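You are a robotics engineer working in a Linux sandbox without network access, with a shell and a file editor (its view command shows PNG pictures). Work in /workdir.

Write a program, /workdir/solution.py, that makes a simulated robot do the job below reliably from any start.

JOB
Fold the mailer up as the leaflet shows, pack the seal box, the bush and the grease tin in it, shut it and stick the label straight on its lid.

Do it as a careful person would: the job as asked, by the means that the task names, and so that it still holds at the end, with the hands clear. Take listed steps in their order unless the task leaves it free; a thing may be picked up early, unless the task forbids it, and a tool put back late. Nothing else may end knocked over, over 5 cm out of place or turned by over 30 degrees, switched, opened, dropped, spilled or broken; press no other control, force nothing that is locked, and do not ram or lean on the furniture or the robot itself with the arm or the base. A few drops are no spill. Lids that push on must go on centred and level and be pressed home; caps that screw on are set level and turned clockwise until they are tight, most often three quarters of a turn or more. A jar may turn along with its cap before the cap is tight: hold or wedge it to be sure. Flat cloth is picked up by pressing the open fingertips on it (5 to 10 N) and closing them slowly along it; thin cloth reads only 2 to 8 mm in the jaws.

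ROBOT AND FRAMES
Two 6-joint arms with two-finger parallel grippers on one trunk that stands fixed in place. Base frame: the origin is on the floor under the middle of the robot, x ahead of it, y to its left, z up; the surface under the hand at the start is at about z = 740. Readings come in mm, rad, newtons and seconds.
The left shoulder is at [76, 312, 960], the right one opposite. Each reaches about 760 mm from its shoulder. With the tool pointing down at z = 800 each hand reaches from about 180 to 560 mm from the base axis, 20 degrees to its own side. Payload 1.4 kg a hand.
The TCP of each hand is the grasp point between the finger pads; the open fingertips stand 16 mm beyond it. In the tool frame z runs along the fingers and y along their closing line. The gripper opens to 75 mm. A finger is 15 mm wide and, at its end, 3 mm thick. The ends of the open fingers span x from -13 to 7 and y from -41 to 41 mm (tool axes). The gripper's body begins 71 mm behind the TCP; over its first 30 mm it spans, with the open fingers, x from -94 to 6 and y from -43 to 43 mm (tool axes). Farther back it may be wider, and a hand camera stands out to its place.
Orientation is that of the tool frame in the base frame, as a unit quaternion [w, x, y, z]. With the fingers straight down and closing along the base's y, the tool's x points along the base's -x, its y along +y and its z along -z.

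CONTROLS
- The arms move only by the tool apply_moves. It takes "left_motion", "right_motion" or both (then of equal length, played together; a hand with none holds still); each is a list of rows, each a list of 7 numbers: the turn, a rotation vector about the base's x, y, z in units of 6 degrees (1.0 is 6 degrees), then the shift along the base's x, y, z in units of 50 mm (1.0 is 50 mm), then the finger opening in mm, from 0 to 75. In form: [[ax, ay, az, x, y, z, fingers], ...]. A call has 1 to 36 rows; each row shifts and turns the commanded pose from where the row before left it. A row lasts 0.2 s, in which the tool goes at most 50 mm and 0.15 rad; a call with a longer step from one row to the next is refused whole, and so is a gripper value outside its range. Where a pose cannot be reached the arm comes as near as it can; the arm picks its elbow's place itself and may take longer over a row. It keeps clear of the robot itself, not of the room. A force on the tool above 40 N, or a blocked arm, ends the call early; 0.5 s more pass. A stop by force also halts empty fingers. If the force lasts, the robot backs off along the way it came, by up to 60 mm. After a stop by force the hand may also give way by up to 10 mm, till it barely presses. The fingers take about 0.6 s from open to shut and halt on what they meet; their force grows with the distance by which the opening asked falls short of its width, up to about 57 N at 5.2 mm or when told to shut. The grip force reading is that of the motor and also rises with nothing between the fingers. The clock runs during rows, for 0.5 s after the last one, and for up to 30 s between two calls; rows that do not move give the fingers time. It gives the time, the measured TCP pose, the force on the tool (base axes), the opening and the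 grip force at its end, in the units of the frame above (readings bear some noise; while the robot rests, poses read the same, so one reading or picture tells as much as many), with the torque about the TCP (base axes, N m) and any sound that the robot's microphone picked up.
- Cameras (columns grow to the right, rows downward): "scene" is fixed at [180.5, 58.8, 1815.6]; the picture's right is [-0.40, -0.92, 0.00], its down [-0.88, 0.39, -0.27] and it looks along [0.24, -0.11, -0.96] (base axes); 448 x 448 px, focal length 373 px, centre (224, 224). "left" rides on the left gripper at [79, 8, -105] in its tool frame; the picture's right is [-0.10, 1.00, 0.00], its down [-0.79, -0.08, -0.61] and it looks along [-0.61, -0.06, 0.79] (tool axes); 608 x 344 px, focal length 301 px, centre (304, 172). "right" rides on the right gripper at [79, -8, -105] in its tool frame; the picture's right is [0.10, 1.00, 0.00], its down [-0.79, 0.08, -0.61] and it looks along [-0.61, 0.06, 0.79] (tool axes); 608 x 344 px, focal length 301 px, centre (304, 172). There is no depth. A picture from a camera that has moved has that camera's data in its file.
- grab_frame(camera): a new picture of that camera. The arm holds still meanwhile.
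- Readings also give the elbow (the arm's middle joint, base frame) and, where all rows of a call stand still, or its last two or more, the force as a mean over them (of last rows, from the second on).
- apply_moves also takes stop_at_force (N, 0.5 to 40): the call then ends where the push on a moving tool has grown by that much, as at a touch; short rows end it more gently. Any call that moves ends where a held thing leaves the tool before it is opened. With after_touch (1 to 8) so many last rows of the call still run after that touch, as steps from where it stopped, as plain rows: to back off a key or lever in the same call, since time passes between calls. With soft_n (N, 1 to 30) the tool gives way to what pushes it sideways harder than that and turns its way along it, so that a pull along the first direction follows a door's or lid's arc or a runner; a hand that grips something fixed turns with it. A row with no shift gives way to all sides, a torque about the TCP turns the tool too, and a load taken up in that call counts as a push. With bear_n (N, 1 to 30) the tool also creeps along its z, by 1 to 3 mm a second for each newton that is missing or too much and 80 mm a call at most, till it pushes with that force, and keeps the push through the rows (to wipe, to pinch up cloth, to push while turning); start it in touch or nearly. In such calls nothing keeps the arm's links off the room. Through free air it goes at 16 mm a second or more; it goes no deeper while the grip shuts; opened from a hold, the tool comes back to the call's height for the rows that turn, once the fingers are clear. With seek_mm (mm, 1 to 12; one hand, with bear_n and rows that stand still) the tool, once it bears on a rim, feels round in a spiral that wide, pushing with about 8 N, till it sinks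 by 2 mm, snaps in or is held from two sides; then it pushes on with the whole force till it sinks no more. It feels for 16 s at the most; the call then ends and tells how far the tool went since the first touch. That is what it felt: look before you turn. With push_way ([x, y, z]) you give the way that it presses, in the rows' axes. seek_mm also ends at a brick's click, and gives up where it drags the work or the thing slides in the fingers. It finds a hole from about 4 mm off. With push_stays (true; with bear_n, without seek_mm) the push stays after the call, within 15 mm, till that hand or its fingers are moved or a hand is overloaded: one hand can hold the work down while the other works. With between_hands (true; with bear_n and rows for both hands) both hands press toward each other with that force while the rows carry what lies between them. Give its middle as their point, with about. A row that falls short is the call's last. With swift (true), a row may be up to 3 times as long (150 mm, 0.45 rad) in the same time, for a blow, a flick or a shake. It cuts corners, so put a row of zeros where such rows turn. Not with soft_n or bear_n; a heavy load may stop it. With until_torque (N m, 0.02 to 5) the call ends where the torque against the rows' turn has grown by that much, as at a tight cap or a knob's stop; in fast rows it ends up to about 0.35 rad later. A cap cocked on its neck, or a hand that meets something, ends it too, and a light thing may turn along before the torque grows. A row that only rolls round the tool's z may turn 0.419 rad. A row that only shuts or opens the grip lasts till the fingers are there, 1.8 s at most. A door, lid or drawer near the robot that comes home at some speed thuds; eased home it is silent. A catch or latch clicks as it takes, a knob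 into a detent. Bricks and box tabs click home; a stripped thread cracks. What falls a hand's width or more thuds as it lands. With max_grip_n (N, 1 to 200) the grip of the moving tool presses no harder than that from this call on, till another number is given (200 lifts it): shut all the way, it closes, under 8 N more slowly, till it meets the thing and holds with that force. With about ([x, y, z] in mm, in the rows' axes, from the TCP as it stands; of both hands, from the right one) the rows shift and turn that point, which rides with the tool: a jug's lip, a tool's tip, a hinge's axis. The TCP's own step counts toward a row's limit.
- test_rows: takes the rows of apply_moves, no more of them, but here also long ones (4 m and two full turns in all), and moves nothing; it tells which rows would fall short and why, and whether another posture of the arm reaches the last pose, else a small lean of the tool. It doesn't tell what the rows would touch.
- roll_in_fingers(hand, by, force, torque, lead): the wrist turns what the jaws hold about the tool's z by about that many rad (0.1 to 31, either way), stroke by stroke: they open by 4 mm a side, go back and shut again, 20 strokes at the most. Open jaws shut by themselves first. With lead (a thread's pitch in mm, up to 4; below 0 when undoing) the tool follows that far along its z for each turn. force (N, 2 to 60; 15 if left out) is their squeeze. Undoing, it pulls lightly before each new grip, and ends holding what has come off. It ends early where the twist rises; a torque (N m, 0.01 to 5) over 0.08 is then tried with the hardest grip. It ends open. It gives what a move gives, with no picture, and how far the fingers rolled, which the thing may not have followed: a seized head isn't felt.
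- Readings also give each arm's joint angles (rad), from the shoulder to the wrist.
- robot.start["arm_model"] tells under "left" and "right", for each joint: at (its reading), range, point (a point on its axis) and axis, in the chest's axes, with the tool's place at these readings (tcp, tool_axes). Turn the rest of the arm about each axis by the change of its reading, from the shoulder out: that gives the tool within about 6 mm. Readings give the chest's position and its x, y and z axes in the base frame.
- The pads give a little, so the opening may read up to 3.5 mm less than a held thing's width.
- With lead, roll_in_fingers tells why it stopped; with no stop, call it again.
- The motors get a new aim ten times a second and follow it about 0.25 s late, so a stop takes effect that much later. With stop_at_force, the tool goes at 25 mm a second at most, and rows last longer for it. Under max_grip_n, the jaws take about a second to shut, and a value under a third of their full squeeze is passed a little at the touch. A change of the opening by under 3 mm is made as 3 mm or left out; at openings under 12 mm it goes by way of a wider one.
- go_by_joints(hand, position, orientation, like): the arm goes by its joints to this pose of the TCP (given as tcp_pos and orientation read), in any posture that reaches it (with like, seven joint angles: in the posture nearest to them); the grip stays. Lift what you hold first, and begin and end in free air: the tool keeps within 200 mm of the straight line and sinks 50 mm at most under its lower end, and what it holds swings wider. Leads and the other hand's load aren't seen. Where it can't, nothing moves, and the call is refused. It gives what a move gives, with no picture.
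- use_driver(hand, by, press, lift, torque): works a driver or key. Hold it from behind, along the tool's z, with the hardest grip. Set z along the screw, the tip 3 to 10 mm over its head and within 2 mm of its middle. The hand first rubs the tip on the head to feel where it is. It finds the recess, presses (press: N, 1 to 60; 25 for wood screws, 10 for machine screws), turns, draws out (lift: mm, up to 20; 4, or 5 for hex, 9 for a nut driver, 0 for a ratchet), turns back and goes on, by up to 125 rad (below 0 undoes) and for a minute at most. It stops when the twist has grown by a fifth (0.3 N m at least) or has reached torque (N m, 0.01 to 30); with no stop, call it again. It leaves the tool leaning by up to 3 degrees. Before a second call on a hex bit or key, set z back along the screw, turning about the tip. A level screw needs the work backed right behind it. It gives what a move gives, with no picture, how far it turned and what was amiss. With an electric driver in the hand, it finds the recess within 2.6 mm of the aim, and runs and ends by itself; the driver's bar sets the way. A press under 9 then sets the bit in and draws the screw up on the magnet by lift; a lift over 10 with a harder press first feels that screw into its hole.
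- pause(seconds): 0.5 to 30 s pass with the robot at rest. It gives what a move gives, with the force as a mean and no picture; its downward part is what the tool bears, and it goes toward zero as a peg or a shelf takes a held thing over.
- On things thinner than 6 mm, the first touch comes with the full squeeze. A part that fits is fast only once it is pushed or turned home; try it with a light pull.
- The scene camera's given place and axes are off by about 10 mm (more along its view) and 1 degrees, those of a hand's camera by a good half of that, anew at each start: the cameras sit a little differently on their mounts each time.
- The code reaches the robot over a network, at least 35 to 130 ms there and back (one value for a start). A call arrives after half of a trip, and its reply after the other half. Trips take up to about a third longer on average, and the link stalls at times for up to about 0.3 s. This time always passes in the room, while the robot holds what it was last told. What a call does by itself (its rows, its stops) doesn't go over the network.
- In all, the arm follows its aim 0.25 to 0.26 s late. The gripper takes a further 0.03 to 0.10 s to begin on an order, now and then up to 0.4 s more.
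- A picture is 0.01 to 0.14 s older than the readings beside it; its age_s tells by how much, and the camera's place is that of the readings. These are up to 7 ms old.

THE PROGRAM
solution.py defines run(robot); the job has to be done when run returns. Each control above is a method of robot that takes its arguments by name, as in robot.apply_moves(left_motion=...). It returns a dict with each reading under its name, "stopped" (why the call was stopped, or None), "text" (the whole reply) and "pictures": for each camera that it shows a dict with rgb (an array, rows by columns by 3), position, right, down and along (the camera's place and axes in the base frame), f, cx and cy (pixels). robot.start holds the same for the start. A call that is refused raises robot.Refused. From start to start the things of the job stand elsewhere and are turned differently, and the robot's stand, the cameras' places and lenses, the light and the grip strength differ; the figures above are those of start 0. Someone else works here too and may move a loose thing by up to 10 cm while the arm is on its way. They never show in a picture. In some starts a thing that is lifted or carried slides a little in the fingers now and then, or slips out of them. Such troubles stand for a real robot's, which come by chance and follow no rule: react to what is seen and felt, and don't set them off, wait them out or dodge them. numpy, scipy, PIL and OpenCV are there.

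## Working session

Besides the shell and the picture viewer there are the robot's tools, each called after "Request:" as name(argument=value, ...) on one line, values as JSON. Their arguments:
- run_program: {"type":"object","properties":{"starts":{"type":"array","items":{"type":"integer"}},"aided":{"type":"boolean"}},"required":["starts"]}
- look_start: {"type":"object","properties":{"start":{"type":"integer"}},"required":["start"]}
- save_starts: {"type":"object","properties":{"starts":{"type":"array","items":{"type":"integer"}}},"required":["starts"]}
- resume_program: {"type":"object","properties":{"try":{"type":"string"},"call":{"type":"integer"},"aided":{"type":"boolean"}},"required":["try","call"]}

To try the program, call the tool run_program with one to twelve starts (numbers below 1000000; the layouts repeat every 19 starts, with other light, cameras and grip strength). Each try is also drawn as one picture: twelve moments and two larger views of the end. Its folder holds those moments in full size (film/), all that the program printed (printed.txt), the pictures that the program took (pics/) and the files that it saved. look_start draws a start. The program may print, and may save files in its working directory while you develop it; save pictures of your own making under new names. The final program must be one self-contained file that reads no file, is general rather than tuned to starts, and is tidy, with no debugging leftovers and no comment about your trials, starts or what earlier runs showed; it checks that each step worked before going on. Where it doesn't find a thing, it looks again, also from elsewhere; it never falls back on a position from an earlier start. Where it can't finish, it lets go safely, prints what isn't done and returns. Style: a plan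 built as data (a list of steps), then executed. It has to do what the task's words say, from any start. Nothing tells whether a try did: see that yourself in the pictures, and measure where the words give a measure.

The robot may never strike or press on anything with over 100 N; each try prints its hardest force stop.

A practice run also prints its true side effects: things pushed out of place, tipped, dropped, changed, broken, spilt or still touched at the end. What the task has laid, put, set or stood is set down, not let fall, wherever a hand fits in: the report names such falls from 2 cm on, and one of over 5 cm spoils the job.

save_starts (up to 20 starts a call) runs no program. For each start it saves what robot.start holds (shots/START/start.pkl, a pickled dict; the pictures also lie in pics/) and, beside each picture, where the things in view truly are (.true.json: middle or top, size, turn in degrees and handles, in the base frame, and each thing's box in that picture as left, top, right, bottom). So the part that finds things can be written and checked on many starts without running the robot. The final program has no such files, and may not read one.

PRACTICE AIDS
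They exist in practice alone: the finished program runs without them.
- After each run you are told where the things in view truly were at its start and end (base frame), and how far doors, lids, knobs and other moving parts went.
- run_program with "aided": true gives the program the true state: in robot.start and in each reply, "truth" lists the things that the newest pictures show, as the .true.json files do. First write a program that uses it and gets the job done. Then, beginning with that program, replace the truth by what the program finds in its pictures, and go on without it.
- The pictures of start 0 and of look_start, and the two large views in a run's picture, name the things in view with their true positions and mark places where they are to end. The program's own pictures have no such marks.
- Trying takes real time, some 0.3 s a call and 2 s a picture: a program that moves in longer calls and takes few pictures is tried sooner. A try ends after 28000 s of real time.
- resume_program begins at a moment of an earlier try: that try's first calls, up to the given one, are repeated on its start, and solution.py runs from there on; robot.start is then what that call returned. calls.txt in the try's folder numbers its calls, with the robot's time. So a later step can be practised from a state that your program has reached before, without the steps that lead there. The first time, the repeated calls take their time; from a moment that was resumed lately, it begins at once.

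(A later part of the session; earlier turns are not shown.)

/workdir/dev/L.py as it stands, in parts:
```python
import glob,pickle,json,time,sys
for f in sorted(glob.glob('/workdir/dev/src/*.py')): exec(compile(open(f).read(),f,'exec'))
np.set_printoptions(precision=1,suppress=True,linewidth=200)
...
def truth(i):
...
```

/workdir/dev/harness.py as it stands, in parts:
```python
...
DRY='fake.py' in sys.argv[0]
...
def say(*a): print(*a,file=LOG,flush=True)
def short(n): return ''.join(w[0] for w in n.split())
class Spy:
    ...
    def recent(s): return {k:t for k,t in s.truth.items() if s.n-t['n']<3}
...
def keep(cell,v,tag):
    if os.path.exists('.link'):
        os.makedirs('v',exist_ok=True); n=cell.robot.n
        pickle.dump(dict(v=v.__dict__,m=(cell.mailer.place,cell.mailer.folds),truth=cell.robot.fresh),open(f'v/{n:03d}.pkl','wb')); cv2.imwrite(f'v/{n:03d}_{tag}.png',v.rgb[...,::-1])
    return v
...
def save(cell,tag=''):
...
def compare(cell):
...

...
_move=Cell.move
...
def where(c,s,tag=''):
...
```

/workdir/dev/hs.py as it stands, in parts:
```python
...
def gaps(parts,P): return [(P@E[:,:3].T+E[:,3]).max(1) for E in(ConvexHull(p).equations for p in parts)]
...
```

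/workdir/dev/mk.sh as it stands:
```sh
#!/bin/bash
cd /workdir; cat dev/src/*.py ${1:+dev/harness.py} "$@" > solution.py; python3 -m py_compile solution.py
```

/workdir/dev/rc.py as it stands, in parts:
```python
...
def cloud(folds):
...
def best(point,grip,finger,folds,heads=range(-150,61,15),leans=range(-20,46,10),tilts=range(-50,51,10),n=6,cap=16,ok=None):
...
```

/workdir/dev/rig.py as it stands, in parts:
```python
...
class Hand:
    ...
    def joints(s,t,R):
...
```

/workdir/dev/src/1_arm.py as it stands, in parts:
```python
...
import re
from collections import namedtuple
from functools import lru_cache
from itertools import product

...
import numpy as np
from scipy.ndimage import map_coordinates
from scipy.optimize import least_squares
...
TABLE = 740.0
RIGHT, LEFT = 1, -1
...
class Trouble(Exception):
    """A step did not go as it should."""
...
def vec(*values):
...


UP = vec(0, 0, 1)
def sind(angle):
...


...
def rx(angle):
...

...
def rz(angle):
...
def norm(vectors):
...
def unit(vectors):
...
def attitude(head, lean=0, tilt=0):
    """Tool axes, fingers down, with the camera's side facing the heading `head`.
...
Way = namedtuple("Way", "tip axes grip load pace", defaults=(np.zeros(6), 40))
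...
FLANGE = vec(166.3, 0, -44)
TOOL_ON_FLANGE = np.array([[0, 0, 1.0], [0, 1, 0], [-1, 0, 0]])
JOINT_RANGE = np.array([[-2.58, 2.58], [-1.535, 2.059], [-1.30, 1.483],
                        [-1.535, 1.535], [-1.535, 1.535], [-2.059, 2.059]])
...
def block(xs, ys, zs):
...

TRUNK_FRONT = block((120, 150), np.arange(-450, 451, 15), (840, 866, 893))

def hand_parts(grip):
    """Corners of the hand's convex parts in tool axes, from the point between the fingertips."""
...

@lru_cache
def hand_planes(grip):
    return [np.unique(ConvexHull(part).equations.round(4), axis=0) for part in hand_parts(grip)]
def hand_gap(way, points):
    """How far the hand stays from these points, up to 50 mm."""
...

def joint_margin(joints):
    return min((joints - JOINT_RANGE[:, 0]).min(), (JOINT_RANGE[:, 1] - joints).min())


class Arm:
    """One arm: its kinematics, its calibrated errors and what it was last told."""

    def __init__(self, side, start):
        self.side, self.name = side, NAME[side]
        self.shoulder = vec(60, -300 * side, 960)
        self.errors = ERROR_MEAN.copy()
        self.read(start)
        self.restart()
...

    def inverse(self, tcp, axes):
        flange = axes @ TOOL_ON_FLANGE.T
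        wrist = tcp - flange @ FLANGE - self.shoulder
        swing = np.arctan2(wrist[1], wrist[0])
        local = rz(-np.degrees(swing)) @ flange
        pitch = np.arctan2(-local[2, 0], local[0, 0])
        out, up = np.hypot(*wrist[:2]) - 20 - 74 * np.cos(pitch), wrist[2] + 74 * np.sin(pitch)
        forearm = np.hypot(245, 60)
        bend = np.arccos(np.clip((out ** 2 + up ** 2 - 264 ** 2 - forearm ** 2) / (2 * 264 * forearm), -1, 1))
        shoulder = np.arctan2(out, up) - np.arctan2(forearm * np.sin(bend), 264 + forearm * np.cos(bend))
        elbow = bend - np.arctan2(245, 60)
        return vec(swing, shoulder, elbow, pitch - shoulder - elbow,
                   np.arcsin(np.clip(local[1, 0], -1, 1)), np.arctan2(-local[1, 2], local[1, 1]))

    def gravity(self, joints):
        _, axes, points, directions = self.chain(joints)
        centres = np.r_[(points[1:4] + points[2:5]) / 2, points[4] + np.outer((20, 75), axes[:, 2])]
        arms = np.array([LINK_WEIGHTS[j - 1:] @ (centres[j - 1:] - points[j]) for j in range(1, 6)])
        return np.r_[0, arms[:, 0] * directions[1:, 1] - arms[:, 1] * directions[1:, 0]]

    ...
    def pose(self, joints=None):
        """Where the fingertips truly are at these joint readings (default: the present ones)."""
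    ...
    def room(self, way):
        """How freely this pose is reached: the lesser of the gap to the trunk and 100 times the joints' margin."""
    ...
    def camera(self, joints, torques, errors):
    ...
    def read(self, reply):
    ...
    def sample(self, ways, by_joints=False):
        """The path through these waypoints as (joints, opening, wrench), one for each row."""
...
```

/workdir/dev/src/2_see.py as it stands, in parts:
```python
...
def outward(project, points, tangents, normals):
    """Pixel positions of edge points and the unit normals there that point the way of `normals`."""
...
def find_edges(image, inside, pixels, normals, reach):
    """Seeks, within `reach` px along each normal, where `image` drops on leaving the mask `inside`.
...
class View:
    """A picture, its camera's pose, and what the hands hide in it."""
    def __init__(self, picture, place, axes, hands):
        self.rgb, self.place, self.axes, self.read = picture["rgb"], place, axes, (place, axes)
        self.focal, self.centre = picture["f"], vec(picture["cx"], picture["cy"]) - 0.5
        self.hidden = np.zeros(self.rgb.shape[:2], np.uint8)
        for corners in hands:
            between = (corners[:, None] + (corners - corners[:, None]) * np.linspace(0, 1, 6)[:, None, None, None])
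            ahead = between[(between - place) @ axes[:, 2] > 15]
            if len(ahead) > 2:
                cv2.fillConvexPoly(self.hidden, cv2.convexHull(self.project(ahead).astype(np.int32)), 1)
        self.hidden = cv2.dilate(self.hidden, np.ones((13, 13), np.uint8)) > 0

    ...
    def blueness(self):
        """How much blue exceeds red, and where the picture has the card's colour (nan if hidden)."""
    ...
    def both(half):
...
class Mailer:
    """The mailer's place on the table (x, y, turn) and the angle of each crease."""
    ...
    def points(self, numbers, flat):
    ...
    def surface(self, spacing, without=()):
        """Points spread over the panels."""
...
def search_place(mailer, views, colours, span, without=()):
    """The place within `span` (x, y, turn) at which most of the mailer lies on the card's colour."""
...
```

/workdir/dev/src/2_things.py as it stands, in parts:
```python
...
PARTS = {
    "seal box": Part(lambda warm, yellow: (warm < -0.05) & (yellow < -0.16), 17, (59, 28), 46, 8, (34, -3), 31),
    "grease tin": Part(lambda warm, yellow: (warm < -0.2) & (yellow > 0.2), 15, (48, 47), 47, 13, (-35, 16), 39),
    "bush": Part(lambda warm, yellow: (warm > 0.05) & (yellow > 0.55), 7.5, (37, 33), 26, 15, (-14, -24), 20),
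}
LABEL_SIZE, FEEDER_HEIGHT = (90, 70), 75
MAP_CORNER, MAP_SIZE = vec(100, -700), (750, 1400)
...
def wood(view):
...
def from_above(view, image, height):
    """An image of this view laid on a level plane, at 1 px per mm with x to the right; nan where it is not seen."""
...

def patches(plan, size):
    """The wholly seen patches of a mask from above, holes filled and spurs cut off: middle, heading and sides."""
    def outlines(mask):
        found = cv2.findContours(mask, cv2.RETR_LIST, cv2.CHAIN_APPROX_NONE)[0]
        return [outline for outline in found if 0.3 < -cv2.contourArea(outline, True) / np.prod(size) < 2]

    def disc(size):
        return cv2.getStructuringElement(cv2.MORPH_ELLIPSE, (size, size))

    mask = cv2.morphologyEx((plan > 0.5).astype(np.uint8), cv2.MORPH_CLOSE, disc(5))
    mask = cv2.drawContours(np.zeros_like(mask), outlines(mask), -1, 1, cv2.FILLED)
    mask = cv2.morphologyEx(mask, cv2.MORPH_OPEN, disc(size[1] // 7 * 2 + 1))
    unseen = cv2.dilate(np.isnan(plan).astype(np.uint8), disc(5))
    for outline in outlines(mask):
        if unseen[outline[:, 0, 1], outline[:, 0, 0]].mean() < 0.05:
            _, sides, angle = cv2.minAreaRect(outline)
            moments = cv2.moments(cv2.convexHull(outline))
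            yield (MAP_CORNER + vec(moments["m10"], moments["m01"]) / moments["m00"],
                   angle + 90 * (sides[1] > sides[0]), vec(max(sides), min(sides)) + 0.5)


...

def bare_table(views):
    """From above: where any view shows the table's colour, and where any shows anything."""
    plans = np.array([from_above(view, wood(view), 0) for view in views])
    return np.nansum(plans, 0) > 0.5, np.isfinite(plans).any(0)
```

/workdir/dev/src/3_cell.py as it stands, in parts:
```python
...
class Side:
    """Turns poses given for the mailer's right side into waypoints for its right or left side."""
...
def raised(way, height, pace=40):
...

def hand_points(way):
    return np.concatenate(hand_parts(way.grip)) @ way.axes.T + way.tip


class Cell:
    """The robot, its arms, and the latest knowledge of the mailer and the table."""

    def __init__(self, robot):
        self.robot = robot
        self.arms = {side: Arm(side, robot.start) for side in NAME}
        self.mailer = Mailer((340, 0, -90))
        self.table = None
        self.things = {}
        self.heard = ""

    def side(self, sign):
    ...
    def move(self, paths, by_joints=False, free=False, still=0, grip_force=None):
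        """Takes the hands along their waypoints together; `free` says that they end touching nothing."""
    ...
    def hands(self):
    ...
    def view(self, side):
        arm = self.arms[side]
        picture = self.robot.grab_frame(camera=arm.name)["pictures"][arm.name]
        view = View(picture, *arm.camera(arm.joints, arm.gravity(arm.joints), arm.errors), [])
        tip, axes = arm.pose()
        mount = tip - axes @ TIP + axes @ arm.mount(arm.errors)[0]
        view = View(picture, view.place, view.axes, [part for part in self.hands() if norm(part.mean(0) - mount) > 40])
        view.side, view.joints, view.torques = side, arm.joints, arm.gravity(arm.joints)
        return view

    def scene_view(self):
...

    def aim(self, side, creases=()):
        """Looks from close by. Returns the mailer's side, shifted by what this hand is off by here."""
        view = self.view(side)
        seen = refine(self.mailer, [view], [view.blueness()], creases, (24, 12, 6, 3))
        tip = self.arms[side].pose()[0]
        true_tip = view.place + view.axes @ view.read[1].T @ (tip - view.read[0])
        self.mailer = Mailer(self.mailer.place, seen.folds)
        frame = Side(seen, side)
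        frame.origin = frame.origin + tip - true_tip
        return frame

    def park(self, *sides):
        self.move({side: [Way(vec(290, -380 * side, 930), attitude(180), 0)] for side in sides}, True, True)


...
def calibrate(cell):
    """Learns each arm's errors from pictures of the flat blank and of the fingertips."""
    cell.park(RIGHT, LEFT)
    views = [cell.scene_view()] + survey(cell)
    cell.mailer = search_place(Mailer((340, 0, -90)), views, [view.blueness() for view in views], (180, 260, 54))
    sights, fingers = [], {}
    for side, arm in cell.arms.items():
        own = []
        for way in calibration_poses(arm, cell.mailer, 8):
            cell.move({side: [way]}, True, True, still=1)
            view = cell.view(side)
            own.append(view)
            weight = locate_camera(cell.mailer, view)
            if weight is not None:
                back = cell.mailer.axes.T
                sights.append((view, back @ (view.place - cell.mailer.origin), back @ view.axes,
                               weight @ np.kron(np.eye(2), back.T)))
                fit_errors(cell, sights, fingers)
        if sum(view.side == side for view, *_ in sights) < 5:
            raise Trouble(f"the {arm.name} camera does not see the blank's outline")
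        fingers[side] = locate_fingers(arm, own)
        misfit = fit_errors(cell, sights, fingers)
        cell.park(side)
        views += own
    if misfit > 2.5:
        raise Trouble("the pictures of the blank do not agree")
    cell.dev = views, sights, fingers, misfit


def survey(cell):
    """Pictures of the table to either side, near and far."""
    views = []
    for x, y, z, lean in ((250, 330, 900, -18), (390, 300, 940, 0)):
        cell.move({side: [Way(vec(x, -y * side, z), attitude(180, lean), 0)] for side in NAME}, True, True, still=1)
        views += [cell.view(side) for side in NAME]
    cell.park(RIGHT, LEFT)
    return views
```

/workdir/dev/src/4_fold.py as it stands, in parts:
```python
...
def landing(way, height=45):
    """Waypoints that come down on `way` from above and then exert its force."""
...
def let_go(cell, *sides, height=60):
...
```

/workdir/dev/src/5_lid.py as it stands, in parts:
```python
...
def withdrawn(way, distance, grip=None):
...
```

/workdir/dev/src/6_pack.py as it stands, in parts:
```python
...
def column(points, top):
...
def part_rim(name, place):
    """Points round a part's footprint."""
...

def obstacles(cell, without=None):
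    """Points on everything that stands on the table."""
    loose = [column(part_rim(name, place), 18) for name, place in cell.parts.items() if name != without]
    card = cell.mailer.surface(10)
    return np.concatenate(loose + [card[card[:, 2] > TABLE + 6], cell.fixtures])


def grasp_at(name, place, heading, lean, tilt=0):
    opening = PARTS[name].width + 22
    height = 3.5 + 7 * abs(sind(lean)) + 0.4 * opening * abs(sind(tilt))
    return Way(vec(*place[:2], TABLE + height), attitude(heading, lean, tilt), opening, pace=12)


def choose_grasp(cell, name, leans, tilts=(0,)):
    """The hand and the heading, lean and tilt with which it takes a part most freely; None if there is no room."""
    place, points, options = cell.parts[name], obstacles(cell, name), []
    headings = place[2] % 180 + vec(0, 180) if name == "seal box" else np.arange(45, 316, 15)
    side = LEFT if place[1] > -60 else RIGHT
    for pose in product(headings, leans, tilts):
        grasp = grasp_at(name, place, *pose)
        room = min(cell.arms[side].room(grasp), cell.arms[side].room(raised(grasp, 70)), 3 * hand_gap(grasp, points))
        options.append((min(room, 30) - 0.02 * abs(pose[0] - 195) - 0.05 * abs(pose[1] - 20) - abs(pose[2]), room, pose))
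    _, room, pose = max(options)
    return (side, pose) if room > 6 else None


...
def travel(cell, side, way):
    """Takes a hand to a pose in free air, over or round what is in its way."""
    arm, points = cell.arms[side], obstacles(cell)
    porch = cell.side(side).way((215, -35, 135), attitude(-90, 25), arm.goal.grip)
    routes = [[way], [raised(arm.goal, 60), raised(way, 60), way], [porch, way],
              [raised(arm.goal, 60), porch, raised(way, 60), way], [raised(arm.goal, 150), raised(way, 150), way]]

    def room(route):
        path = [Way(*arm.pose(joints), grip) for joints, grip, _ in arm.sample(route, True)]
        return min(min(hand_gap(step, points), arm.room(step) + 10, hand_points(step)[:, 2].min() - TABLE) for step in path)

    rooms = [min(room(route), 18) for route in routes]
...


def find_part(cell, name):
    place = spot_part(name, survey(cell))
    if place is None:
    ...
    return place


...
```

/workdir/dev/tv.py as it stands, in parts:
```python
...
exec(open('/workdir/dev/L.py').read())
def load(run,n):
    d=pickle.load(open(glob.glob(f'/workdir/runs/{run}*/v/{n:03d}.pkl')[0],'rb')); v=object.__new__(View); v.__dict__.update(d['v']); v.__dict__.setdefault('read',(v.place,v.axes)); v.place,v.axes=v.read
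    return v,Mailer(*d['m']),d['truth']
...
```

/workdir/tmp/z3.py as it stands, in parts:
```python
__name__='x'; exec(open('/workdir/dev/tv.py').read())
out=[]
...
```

```bash
cd /workdir; cp -r dev/src tmp/src_065; python3 - <<'E'
import re
def sub(f,a,b):
    p='/workdir/dev/src/'+f; s=open(p).read(); assert s.count(a)==1,(f,a,s.count(a)); open(p,'w').write(s.replace(a,b))
def between(f,a,b,new):
    p='/workdir/dev/src/'+f; s=open(p).read(); i=s.index(a); j=s.index(b,i) if b else len(s); open(p,'w').write(s[:i]+new+s[j:])
open('/workdir/dev/ed.py','w').write('''def sub(f,a,b):
    p=f if '/' in f else '/workdir/dev/src/'+f; s=open(p).read(); assert s.count(a)==1,(f,a,s.count(a)); open(p,'w').write(s.replace(a,b))
def between(f,a,b,new):
    p=f if '/' in f else '/workdir/dev/src/'+f; s=open(p).read(); i=s.index(a); j=s.index(b,i+1) if b else len(s); open(p,'w').write(s[:i]+new+s[j:])
''')
between('1_arm.py','    def inverse(','    def gravity(','''    def inverse(self, tcp, axes):
        """The joints for a pose of the TCP, or for an array of poses."""
        flange = axes @ TOOL_ON_FLANGE.T
        x, y, z = np.moveaxis(tcp - flange @ FLANGE - self.shoulder, -1, 0)
        swing, flange = np.arctan2(y, x), np.moveaxis(flange, (-2, -1), (0, 1))
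        ahead = np.cos(swing) * flange[0] + np.sin(swing) * flange[1]
        aside = np.cos(swing) * flange[1] - np.sin(swing) * flange[0]
        pitch = np.arctan2(-flange[2, 0], ahead[0])
        out, up = np.hypot(x, y) - 20 - 74 * np.cos(pitch), z + 74 * np.sin(pitch)
        forearm = np.hypot(245, 60)
        bend = np.arccos(np.clip((out ** 2 + up ** 2 - 264 ** 2 - forearm ** 2) / (2 * 264 * forearm), -1, 1))
        shoulder = np.arctan2(out, up) - np.arctan2(forearm * np.sin(bend), 264 + forearm * np.cos(bend))
        elbow = bend - np.arctan2(245, 60)
        return np.stack([swing, shoulder, elbow, pitch - shoulder - elbow,
                         np.arcsin(np.clip(aside[0], -1, 1)), np.arctan2(-aside[2], aside[1])], -1)

''')
between('1_arm.py','def joint_margin','class Arm','''def joint_margin(joints):
    """How far the joints are from their limits; a stretched elbow counts as nearer, as it gains little reach."""
    margins = np.minimum(joints - JOINT_RANGE[:, 0], JOINT_RANGE[:, 1] - joints)
    return np.minimum(margins.min(-1), 0.7 * (joints[..., 2] - JOINT_RANGE[2, 0]) ** 2)


''')
sub('1_arm.py','''@lru_cache
def hand_planes''','''def filled(corners, steps):
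    """Points on the lines between any two corners."""
    first, second = corners[np.array(np.triu_indices(len(corners), 1))]
    return np.concatenate([corners] + [first + (second - first) * k / steps for k in range(1, steps)])


@lru_cache
def hand_cloud(grip):
    return np.unique(np.concatenate([filled(part, 4) for part in hand_parts(grip)]), axis=0)


def hand_points(way):
    return hand_cloud(round(way.grip)) @ way.axes.T + way.tip


@lru_cache
def hand_planes''')
sub('1_arm.py','from scipy.ndimage import map_coordinates','from scipy.ndimage import distance_transform_edt, map_coordinates')
sub('1_arm.py','from collections import namedtuple\n','from collections import namedtuple\nfrom copy import deepcopy\n')
sub('2_see.py','''            between = (corners[:, None] + (corners - corners[:, None]) * np.linspace(0, 1, 6)[:, None, None, None])
''','''            between = filled(corners, 5)
''')
between('3_cell.py','def hand_points','class Cell','')
between('2_things.py','def patches(','    """The wholly','''def disc(size):
    return cv2.getStructuringElement(cv2.MORPH_ELLIPSE, (size, size))


def opened(mask, size):
    return cv2.morphologyEx(mask.astype(np.uint8), cv2.MORPH_OPEN, disc(size))


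def patches(plan, size):
''')
between('2_things.py','    def disc(size):','    mask = cv2.morphologyEx((plan','')
sub('2_things.py','cv2.morphologyEx(mask, cv2.MORPH_OPEN, disc(size[1] // 7 * 2 + 1))','opened(mask, size[1] // 7 * 2 + 1)')
between('2_things.py','def bare_table',None,'''def fit_label(view, middle, axes):
    """By how much (x, y, turn) the label is seen off this pose, and the share of its outline that bears it out."""
    white = np.where(view.hidden, np.nan, view.rgb.min(2))
    half = vec(*LABEL_SIZE[::-1], 0) / 2
    normals = np.repeat([(1, 0, 0), (0, 1, 0), (-1, 0, 0), (0, -1, 0)], 16, 0)
    tangents = np.cross(UP, normals)
    rim = (normals + tangents * np.tile(np.linspace(-0.85, 0.85, 16), 4)[:, None]) * half
    paper = np.nanpercentile(np.r_[sample(white, view.project(middle + 0.6 * rim @ axes.T)), 100], 80)
    white = np.where(view.hidden, np.nan, cv2.morphologyEx(view.rgb.min(2), cv2.MORPH_CLOSE, disc(7)))
    x = np.zeros(3)

    def project(points, x):
        return view.project(middle + (*x[:2], 0) + points @ (rz(x[2]) @ axes).T)

    for reach in (24, 12, 6, 3):
        pixels, across = outward(lambda points: project(points, x), rim, tangents, normals)
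        found, drop = find_edges(white, white > 0.85 * paper, pixels, across, reach)
        good = np.nan_to_num(drop) > 0.2
        x = least_squares(lambda x: np.r_[((project(rim, x) - found) * across).sum(1)[good], x * 0.05],
                          x, loss="cauchy", f_scale=reach / 4).x
    return x, good.mean()


class Table:
    """What is fixed about the work: the table's front edge, all that stands on it, and the robot's trunk."""

    GRID = 5

    def __init__(self, views, loose):
        """Maps where the views show no bare wood, but for the `loose` points, which belong to the job's things."""
        plans = np.array([from_above(view, wood(view), 0) for view in views])
        bare = opened(np.nansum(plans, 0) > 0.5, 15) > 0
        covered = np.zeros(bare.shape, np.uint8)
        for point in (loose - MAP_CORNER).astype(int).tolist():
            cv2.circle(covered, point, 22, 1, cv2.FILLED)
        lines = np.arange(250, MAP_SIZE[1] - 250)
        first = bare[lines].argmax(1)
        edge = (np.c_[first, lines] + MAP_CORNER)[bare[lines, first] & (covered[lines, first] == 0)]
        self.edge = least_squares(lambda line: np.polyval(line, edge[:, 1]) - edge[:, 0], (0, np.median(edge[:, 0])),
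                                  loss="cauchy", f_scale=5).x
        inward = self.behind_edge(np.indices(MAP_SIZE).T + MAP_CORNER)
        taken = opened(np.isfinite(plans).any(0) & ~bare & (covered == 0) & (inward > 10), 25)
        depth = cv2.distanceTransform(taken, cv2.DIST_L2, 5)[::self.GRID, ::self.GRID].T
        heights = np.arange(0, 300, self.GRID)
        solid = heights < np.maximum(1.5 * depth, (depth > 0) * (FEEDER_HEIGHT + 2))[..., None]
        self.shape = np.array(solid.shape)
        solid[self.cells(filled(TRUNK_FRONT[[0, 2, -3, -1]], 200))] = True
        solid[self.cells(TRUNK_FRONT)] = True
        self.gaps = (distance_transform_edt(~solid) * self.GRID).clip(0, 99).astype(np.uint8)

    def cells(self, points):
        cells = ((points - (*MAP_CORNER, TABLE)) / self.GRID + 0.5).clip(0, self.shape - 1).astype(int)
        return tuple(np.moveaxis(cells, -1, 0))

    def gap(self, points):
        """How far the nearest of these points stays from all that is fixed."""
        return self.gaps[self.cells(points)].min(-1).astype(float)

    def behind_edge(self, points):
        return points[..., 0] - np.polyval(self.edge, points[..., 1])


''')
sub('2_things.py','''        solid[self.cells(filled(TRUNK_FRONT[[0, 2, -3, -1]], 200))] = True
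''','')
sub('1_arm.py','block((120, 150), np.arange(-450, 451, 15), (840, 866, 893))','block((110, 130, 150), np.arange(-450, 451, 10), np.linspace(840, 893, 5))')
sub('2_things.py','''    white = np.where(view.hidden, np.nan, view.rgb.min(2))
''','''    white = np.where(view.hidden, np.nan, cv2.morphologyEx(view.rgb.min(2), cv2.MORPH_CLOSE, disc(7)))
''')
sub('2_things.py','''100], 80)
    white = np.where(view.hidden, np.nan, cv2.morphologyEx(view.rgb.min(2), cv2.MORPH_CLOSE, disc(7)))
''','''100], 80)
''')
sub('3_cell.py','''        self.table = None
        self.things = {}
''','''        self.table = self.label = None
        self.parts = {}
''')
between('3_cell.py','        view = View(picture, *arm.camera','        view.side, view.joints','''        place, axes = arm.camera(arm.joints, arm.gravity(arm.joints), arm.errors)
        view = View(picture, place, axes, [part for part in self.hands() if norm(part.mean(0) - place) > 40])
''')
between('3_cell.py','    def aim(','    def park(','''    def look_closely(self, side, creases=()):
        """A view from where this hand is, and the mailer as it shows there."""
        view = self.view(side)
        return view, refine(self.mailer, [view], [view.blueness()], creases, (24, 12, 6, 3))

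    def aim(self, side, creases=()):
        """Looks from close by. Returns the mailer's side, shifted by what this hand is off by here."""
        view, seen = self.look_closely(side, creases)
        tip = self.arms[side].pose()[0]
        true_tip = view.place + view.axes @ view.read[1].T @ (tip - view.read[0])
        self.mailer = Mailer(self.mailer.place, seen.folds)
        frame = Side(seen, side)
        frame.origin = frame.origin + tip - true_tip
        return frame

''')
sub('3_cell.py','''    """Learns each arm's errors from pictures of the flat blank and of the fingertips."""
    cell.park(RIGHT, LEFT)
    views = [cell.scene_view()] + survey(cell)
    cell.mailer = search_place(Mailer((340, 0, -90)), views, [view.blueness() for view in views], (180, 260, 54))
''','''    """Learns each arm's errors from pictures of the flat blank and of the fingertips. Returns the pictures."""
    cell.park(RIGHT, LEFT)
    views = [cell.scene_view()] + survey(cell)
    cell.mailer = search_place(Mailer((340, 0, -90)), views, [view.blueness() for view in views], (180, 260, 54))
''')
sub('3_cell.py','''    cell.dev = views, sights, fingers, misfit
''','''    for view in views[1:]:
        arm = cell.arms[view.side]
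        view.place, view.axes = arm.camera(view.joints, view.torques, arm.errors)
    return views[1:]
''')
sub('3_cell.py','((250, 330, 900, -18), (390, 300, 940, 0))','((250, 480, 920, -12), (250, 300, 900, -18), (330, 150, 930, 0), (400, 380, 940, 0))')
E
cat > dev/src/7_label.py <<'E'


# ---------------------------------------------------------------- the label

LABEL_GOAL, LID_HEIGHT, LABEL_PINCH, LABEL_DROOP = vec(20, 0, 0), 60, 32, 8


def label_way(place, grasp, height, grip=0, pace=12):
    """The pose that pinches the near end of a label at this place and height; `grasp` is turn, flip and pitch."""
    turn, flip, pitch = grasp
    axes = rz(turn) @ attitude(90 - 90 * flip, 0, pitch * flip)
    return Side(Mailer(place), RIGHT).way((0, -LABEL_PINCH, height), axes, grip, pace=pace)


def label_goal(mailer):
    return vec(*(mailer.origin + mailer.axes @ LABEL_GOAL)[:2], mailer.place[2])


def flattest(cell, place, height, turn, flip, points=np.zeros((0, 3))):
    """The grasp of a label at this place with the flattest pitch that the arm has room for; 0 if there is none."""
    for pitch in range(79, 54, -3):
        way = label_way(place, (turn, flip, pitch), height, 26)
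        ways = way, withdrawn(way, 22), raised(withdrawn(way, 22), 45)
        if min(map(cell.arms[RIGHT].room, ways)) > 9 and hand_gap(way, points) > 6:
            return turn, flip, pitch
    return turn, flip, 0


def label_grasp(cell):
    """The grasp that suits both the feeder and the lid best."""
    place = cell.label
    feeder = block(np.arange(-58, 59, 4), np.arange(-19, 95, 8), (45, 55, 65, FEEDER_HEIGHT)) @ rz(place[2]).T
    options = []
    for turn, flip in product(np.arange(-52.5, 53, 7.5), (1, -1)):
        grasp = flattest(cell, place, FEEDER_HEIGHT, turn, flip, feeder + (*place[:2], TABLE))
        on_lid = grasp[2] and max(flattest(cell, goal, LID_HEIGHT, turn, flip)[2] - cost
                                  for goal, cost in (((440, -40, -95), 0), ((470, -60, -75), 10)))
        options.append((min(grasp[2] + 8, on_lid) - 0.15 * abs(turn), grasp))
    merit, grasp = max(options)
    if merit < 30:
        raise Trouble("the label is out of reach")
    return grasp


def look_at_label(cell):
    """Finds the label's place on the feeder anew, from as steeply above as the arm allows."""
    hovers = [withdrawn(Way(vec(*cell.label[:2], TABLE + FEEDER_HEIGHT), attitude(heading, lean), 75), 85)
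              for lean in (-10, 0, 15, 30) for heading in (180, 140)]
    for hover in [way for way in hovers if cell.arms[RIGHT].room(way) > 10][:3]:
        travel(cell, RIGHT, hover)
        place = spot_label([cell.view(RIGHT)])
        if place is not None:
            return place
    raise Trouble("the label is not on its feeder")


def take_label(cell):
    """Pinches the end of the label that stands out over the feeder, and peels it off. Returns the grasp."""
    cell.label = look_at_label(cell)
    grasp = label_grasp(cell)
    pinch = label_way(cell.label, grasp, FEEDER_HEIGHT, 26)
    travel(cell, RIGHT, raised(withdrawn(pinch, 22), 45))
    cell.move({RIGHT: [withdrawn(pinch, 24)]}, free=True)
    cell.move({RIGHT: [withdrawn(pinch, 22), pinch]}, still=1)
    cell.move({RIGHT: [pinch._replace(grip=0)]}, still=5, grip_force=20)
    lifted = raised(pinch._replace(tip=pinch.tip + 10 * pinch.axes[:, 2] * (1, 1, 0), grip=0), 35, 6)
    cell.move({RIGHT: [lifted, raised(lifted, 25, 10)]})
    return grasp


def label_presser(frame, u, v, grip, force=7):
    """The left hand's pose that presses on the label at this point from its middle."""
    return frame.way((-LABEL_GOAL[0] - u, v, LID_HEIGHT + 2), attitude(0, 30), grip, force=-UP * force)


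def sight_label(cell, goal, grasp, hover):
    """The place to aim at for the held label to come down on its goal, as the left hand's camera sees both."""
    turn, flip, pitch = grasp
    view, mailer = cell.look_closely(LEFT)
    tip = cell.arms[RIGHT].pose()[0]
    axes = rz(goal[2] + turn) @ rx(pitch - 90) @ rz(-turn) @ rx(-LABEL_DROOP)
    off, share = fit_label(view, tip + LABEL_PINCH * axes[:, 1], axes)
    if share < 0.35:
        raise Trouble("the label is not in the fingers")
    return label_goal(mailer) - off


def lay_label(cell, grasp, sight=sight_label):
    """Lays the held label on the lid, far end first, and draws the finger out while the other hand holds it down."""
    frame, goal = cell.side(LEFT), label_goal(cell.mailer)
    grasp = flattest(cell, goal, LID_HEIGHT, *grasp[:2])
    if not grasp[2]:
        raise Trouble("the lid is out of the label's reach")
    length = LABEL_SIZE[0] / 2 + LABEL_PINCH
    touch = length * sind(90 - grasp[2] + LABEL_DROOP)

    def lowered(height):
        way = label_way(goal, grasp, LID_HEIGHT + height, pace=5)
        shortening = length - np.sqrt(length ** 2 - min(height, touch) ** 2)
        return way._replace(tip=way.tip + shortening * unit(way.axes[:, 2] * (1, 1, 0)))

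    cell.move({LEFT: [frame.way((55, 18, 135), attitude(0, 12), 75)]}, True, True)
    travel(cell, RIGHT, lowered(touch + 35)._replace(pace=30))
    cell.move({RIGHT: [lowered(touch + 18)]}, free=True, still=1)
    goal = sight(cell, goal, grasp, None)
    cell.move({RIGHT: [lowered(touch + 16)]}, free=True, still=1)
    cell.move({RIGHT: [lowered(height) for height in (touch + 14, touch, touch * 0.7, touch * 0.4, 5)]})
    cell.move({LEFT: landing(label_presser(frame, 0, 18, 30), 35)})
    held = cell.arms[RIGHT].goal
    loose = held._replace(tip=held.tip - 8 * grasp[1] * held.axes[:, 1], grip=16)
    clear = withdrawn(loose, 22)._replace(pace=4)
    cell.move({RIGHT: [loose] * 3 + [clear, raised(clear, 45)]}, grip_force=200)
    let_go(cell, LEFT, height=15)


def smooth_label(cell):
    """Presses the label on all over, from its middle outward."""
    frame = cell.side(LEFT)
    for v, grip in ((0, 22), (0, 68)):
        cell.move({LEFT: [way for u in (0, -25, 25) for press in [label_presser(frame, u, v, grip)]
                          for way in landing(press, 14)[::2] + [press, press, raised(press, 0), raised(press, 14)]]})
    let_go(cell, LEFT)
E
python3 - <<'E'
exec(open('/workdir/dev/ed.py').read())
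between('6_pack.py','def obstacles','def grasp_at','''def obstacles(cell, without=None):
    """Points on the mailer and the loose parts."""
    loose = [column(part_rim(name, place), 18) for name, place in cell.parts.items() if name != without]
    card = cell.mailer.surface(10)
    return np.concatenate(loose + [card[card[:, 2] > TABLE + 6]])


''')
between('6_pack.py','    def room(route):','def find_part','''    def risk(route):
        path = [Way(*arm.pose(joints), grip) for joints, grip, _ in arm.sample(route, True)]
        return sum(max(0, 20 - min(hand_gap(step, points), cell.table.gap(cloud), cloud[:, 2].min() - TABLE)) ** 2
                   + 2000 * (arm.room(step) < 2) + 1 for step in path for cloud in [hand_points(step)])

    cell.move({side: min(routes, key=risk)}, True, True, still=1)


''')
sub('6_pack.py','arm, points = cell.arms[side], obstacles(cell)','arm, points = cell.arms[side], np.r_[obstacles(cell), hand_points(cell.arms[-side].goal)]')
sub('6_pack.py','3 * hand_gap(grasp, points))','''3 * hand_gap(grasp, points),
                   2 * cell.table.gap(hand_points(grasp)))''')
E
cat > dev/src/9_plan.py <<'E'


# ---------------------------------------------------------------- the plan

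def look_round(cell):
    """Calibrates the arms, finds the job's things and maps the table."""
    views = calibrate(cell)
    cell.label = spot_label(views)
    cell.parts = {name: spot_part(name, views) for name in PARTS}
    missing = [name for name, place in [("label", cell.label), *cell.parts.items()] if place is None]
    if missing:
        raise Trouble(f"the {missing[0]} is not to be seen")
    cell.table = Table(views, np.concatenate([cell.mailer.surface(10)[:, :2]]
                                             + [part_rim(*part) for part in cell.parts.items()]))
E
python3 - <<'E'
exec(open('/workdir/dev/ed.py').read())
H='/workdir/dev/harness.py'
sub(H,"pickle.dump(dict(v=v.__dict__,m=","pickle.dump(dict(v=dict(v.__dict__,rgb=None,hidden=np.packbits(v.hidden)),tag=tag,m=")
sub('/workdir/dev/tv.py',"v.__dict__.setdefault(","fix(v,run,n); v.__dict__.setdefault(")
sub('/workdir/dev/tv.py',"def load(run,n):","""def fix(v,run,n):
    if v.rgb is None: v.rgb=cv2.imread(glob.glob(f'/workdir/runs/{run}/v/{n:03d}_*.png')[0])[...,::-1].copy(); v.hidden=np.unpackbits(v.hidden).reshape(v.rgb.shape[:2])>0
def load(run,n):
    run=str(run); run+='*'*('start' not in run)""")
sub('/workdir/dev/tv.py',"runs/{run}*/v/{n:03d}.pkl","runs/{run}/v/{n:03d}.pkl")
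E
cat > dev/x8.py <<'E'
def lab(c,tag,*cams):
    for s in cams: c.view(s) if s else c.scene_view()
    T=c.robot.recent(); t=T.get('label'); m=c.robot.truth.get('mailer'); a=c.arms[RIGHT]
    if t and m: say(c.robot.n,tag,'tip',c.mailer.axes.T@(a.pose()[0]-c.mailer.origin),'w',round(a.width,1),'box',m['centre'][:2],m['yaw'],'label',rz(-m['yaw'])@(vec(*t['centre'])-(*m['centre'][:2],740)),t['yaw']-m['yaw'],t['tilt'],vec(*t['foot_top_z'])-740)
_fl=fit_label
def fit_label(*a):
    r=(np.zeros(3),1) if DRY else _fl(*a); say('fit_label',r); return r
_cal=calibrate
def calibrate(c):
    v=_cal(c); save(c,'calibrated'); compare(c); return v
@guard
def run(robot):
    global LID_HEIGHT,flattest
    c=Cell(Spy(robot)); look_round(c); save(c,'mapped'); T=c.robot.truth
    if not DRY: say('edge',c.table.edge*(100,1),{short(k):p-(*T[k]['centre'][:2],T[k]['yaw']) for k,p in [('label',c.label),*c.parts.items()] if k in T})
    g=take_label(c); say(g); lab(c,'taken',RIGHT,0); save(c,'taken')
    if c.mailer.place[0]<405: return
    LID_HEIGHT=3; flattest=lambda c,p,h,t,f:(t,f,56)
    def mv(cell,paths,*a,**k): _move(cell,paths,*a,**k); lab(cell,'',LEFT)
    Cell.move=mv
    lay_label(c,g); c.park(RIGHT); smooth_label(c); lab(c,'end',0)
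E
cat >> dev/dry.py <<'E'
def _pl(k): t=FAKE.tr[k]; return vec(*t['centre'][:2],t['yaw'])
def spot_label(v,*a): return _pl('label')
def spot_part(k,v): return _pl(k)
def refine(m,*a,**k): return m
def _tinit(s,views,loose):
    s.edge=vec(0,150); s.shape=np.array([150,280,60]); solid=np.zeros(s.shape,bool); p=_pl('label')
    solid[s.cells(TRUNK_FRONT)]=True; solid[s.cells(block(np.arange(-58,59,3),np.arange(-25,95,3),np.arange(0,76,5))@rz(p[2]).T+(*p[:2],TABLE))]=True
    s.gaps=(distance_transform_edt(~solid)*5).clip(0,99).astype('u1')
Table.__init__=_tinit
E
dev/mk.sh dev/x8.py; time python3 dev/fake.py "[2,4,5,6,7,10,11,13,14,16]"
```

```text
-- 2
== call 49 t=64 calibrated
== call 49 t=64 mapped
(np.float64(-15.0), 1, 73)
== call 58 t=78 taken
   mv:1869/travel:1538 {'hands lf-r': (6, '8/16'), 'hands rmotor': (-11, '10/16'), 'hands lbody': (-13, '11/16'), 'hands rbody': (-13, '14/16')}
   mv:1869/lay_label:1703 {'hands rbody': (-2, '1/4')}
fit_label (array([0., 0., 0.]), 1)
   mv:1869/lay_label:1705 {'hands rbody': (1, '1/1')}
   mv:1869/lay_label:1706 {'hands rbody': (2, '1/16')}
   mv:1869/lay_label:1711 {'hands lbody': (12, '4/12')}
   mv:1869/let_go:1046 {'hands lbody': (12, '1/4'), 'hands rf-t': (14, '4/4')}
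   mv:1869/park:938 {'hands rf-t': (-1, '1/19'), 'hands lwrist': (-20, '2/19'), 'hands lbody': (-21, '3/19'), 'hands rbody': (4, '5/19')}
-- 4
== call 73 t=64 calibrated
== call 73 t=64 mappedTraceback (most recent call last):
  File "/workdir/dev/fake.py", line 32, in <module>
    FAKE=Fake(i); print('--',i); run(FAKE)
                                 ~~~^^^^^^
  File "solution.py", line 1831, in run
  File "solution.py", line 1866, in run
  File "solution.py", line 1659, in take_label
  File "solution.py", line 1634, in label_grasp
TypeError: run.<locals>.<lambda>() takes 5 positional arguments but 6 were given

real	0m16.412s
user	0m16.036s
sys	0m0.419s
```

```bash
cd /workdir; python3 - <<'E'
exec(open('/workdir/dev/ed.py').read())
sub('7_label.py','''    cell.move({LEFT: [frame.way((55, 18, 135), attitude(0, 12), 75)]}, True, True)
    travel(cell, RIGHT, lowered(touch + 35)._replace(pace=30))
    cell.move({RIGHT: [lowered(touch + 18)]}, free=True, still=1)
    goal = sight(cell, goal, grasp, None)
''','''    travel(cell, RIGHT, lowered(touch + 45)._replace(pace=30))
    cell.move({RIGHT: [lowered(touch + 18)]}, free=True)
    travel(cell, LEFT, frame.way((35, 12, LID_HEIGHT + 110), attitude(0, 25), 75))
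    goal = sight_label(cell, goal, grasp)
''')
sub('7_label.py','grasp, sight=sight_label)','grasp)')
sub('7_label.py','grasp, hover)','grasp)')
sub('7_label.py','''    cell.label = look_at_label(cell)
''','''    cell.park(LEFT)
    cell.label = look_at_label(cell)
''')
sub('7_label.py','''    let_go(cell, LEFT, height=15)
''','''    travel(cell, RIGHT, parked(RIGHT))
    let_go(cell, LEFT, height=15)
''')
sub('3_cell.py','[Way(vec(290, -380 * side, 930), attitude(180), 0)]','[parked(side)]')
sub('3_cell.py','class Cell:','''def parked(side):
    return Way(vec(290, -380 * side, 930), attitude(180), 0)


class Cell:''')
E
dev/mk.sh dev/x8.py; for i in 2 4 5 6 7 10 11 13 14 16; do python3 dev/fake.py $i 2>&1 | grep -v "^==\|dry ok\|fit_l" | cut -c1-250| tail -8; done
```

```text
-- 2
(np.float64(-15.0), 1, 73)
   mv:1875/travel:1542 {'hands rbody': (-5, '18/18')}
   mv:1875/lay_label:1710 {'hands rbody': (-6, '1/1')}
   mv:1875/lay_label:1711 {'hands lf-r': (-5, '1/16'), 'hands rbody': (-3, '3/16'), 'hands lf-t': (4, '6/16')}
   mv:1875/lay_label:1716 {'hands lbody': (12, '4/12')}
   mv:1875/travel:1542 {'hands rf-t': (11, '1/23'), 'hands lbody': (-3, '3/23'), 'hands lfore': (-29, '5/23')}
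-- 4
(np.float64(0.0), 1, 73)
   mv:1875/travel:1542 {'hands rbody': (10, '14/14')}
   mv:1875/lay_label:1710 {'hands rbody': (10, '1/1')}
   mv:1875/lay_label:1711 {'hands rbody': (9, '1/16')}
   mv:1875/lay_label:1716 {'hands lbody': (14, '12/12')}
   mv:1875/travel:1542 {'hands rf-t': (12, '1/24'), 'hands lbody': (1, '3/24'), 'hands lf-r': (9, '5/24')}
-- 5
(np.float64(0.0), 1, 76)
   mv:1875/travel:1542 {'hands rbody': (10, '15/15')}
   mv:1875/lay_label:1710 {'hands rbody': (10, '1/1')}
   mv:1875/lay_label:1711 {'hands rbody': (9, '1/16')}
   mv:1875/lay_label:1716 {'hands lbody': (14, '12/12')}
   mv:1875/travel:1542 {'hands rf-t': (12, '1/23'), 'hands lbody': (-2, '4/23')}
-- 6
(np.float64(30.0), -1, 67)
-- 7
(np.float64(-7.5), 1, 70)
  File "solution.py", line 1837, in run
  File "solution.py", line 1877, in run
  File "solution.py", line 1706, in lay_label
  File "solution.py", line 1542, in travel
  File "solution.py", line 1875, in mv
  File "<string>", line 36, in _move
  File "solution.py", line 868, in move
Trouble: the right hand cannot reach there
-- 11
(np.float64(7.5), -1, 79)
-- 13
   traced2:1854/travel:1542 {'r slab': (1, '12/23')}
(np.float64(0.0), 1, 70)
-- 14
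   traced2:1854/travel:1542 {'r slab': (3, '15/15')}
   traced2:1854/take_label:1667 {'r slab': (-24, '2/2')}
   traced2:1854/take_label:1668 {'r slab': (-26, '2/3')}
   traced2:1854/take_label:1669 {'r slab': (-23, '1/1')}
   traced2:1854/take_label:1671 {'r slab': (-24, '3/10')}
(np.float64(15.0), -1, 67)
-- 16
   traced2:1854/take_label:1667 {'r slab': (9, '2/2')}
   traced2:1854/take_label:1668 {'r slab': (9, '1/3')}
(np.float64(-45.0), 1, 58)
```

```bash
cd /workdir; python3 - <<'E'
exec(open('/workdir/dev/ed.py').read())
sub('7_label.py','frame.way((35, 12, LID_HEIGHT + 110), attitude(0, 25), 75)','frame.way((40, 28, LID_HEIGHT + 110), attitude(0, 25), 24)')
sub('7_label.py','''    travel(cell, RIGHT, parked(RIGHT))
    let_go(cell, LEFT, height=15)
''','''    let_go(cell, LEFT)
    for side in LEFT, RIGHT:
        travel(cell, side, parked(side))
''')
sub('7_label.py','label_presser(frame, 0, 18, 30)','label_presser(frame, 0, 22, 24)')
sub('7_label.py','''    frame = cell.side(LEFT)
    for v, grip''','''    frame = cell.side(LEFT)
    travel(cell, LEFT, raised(label_presser(frame, 0, 0, 22), 50))
    for v, grip''')
E
dev/mk.sh dev/x8.py; for i in 2 4 5; do python3 dev/fake.py $i 2>&1 | grep -v "^==\|dry ok\|fit_l" | cut -c1-250| tail -8; done
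```

```text
-- 2
(np.float64(-15.0), 1, 73)
   mv:1877/travel:1542 {'hands rbody': (14, '13/14')}
-- 4
(np.float64(0.0), 1, 73)
-- 5
(np.float64(0.0), 1, 76)
```

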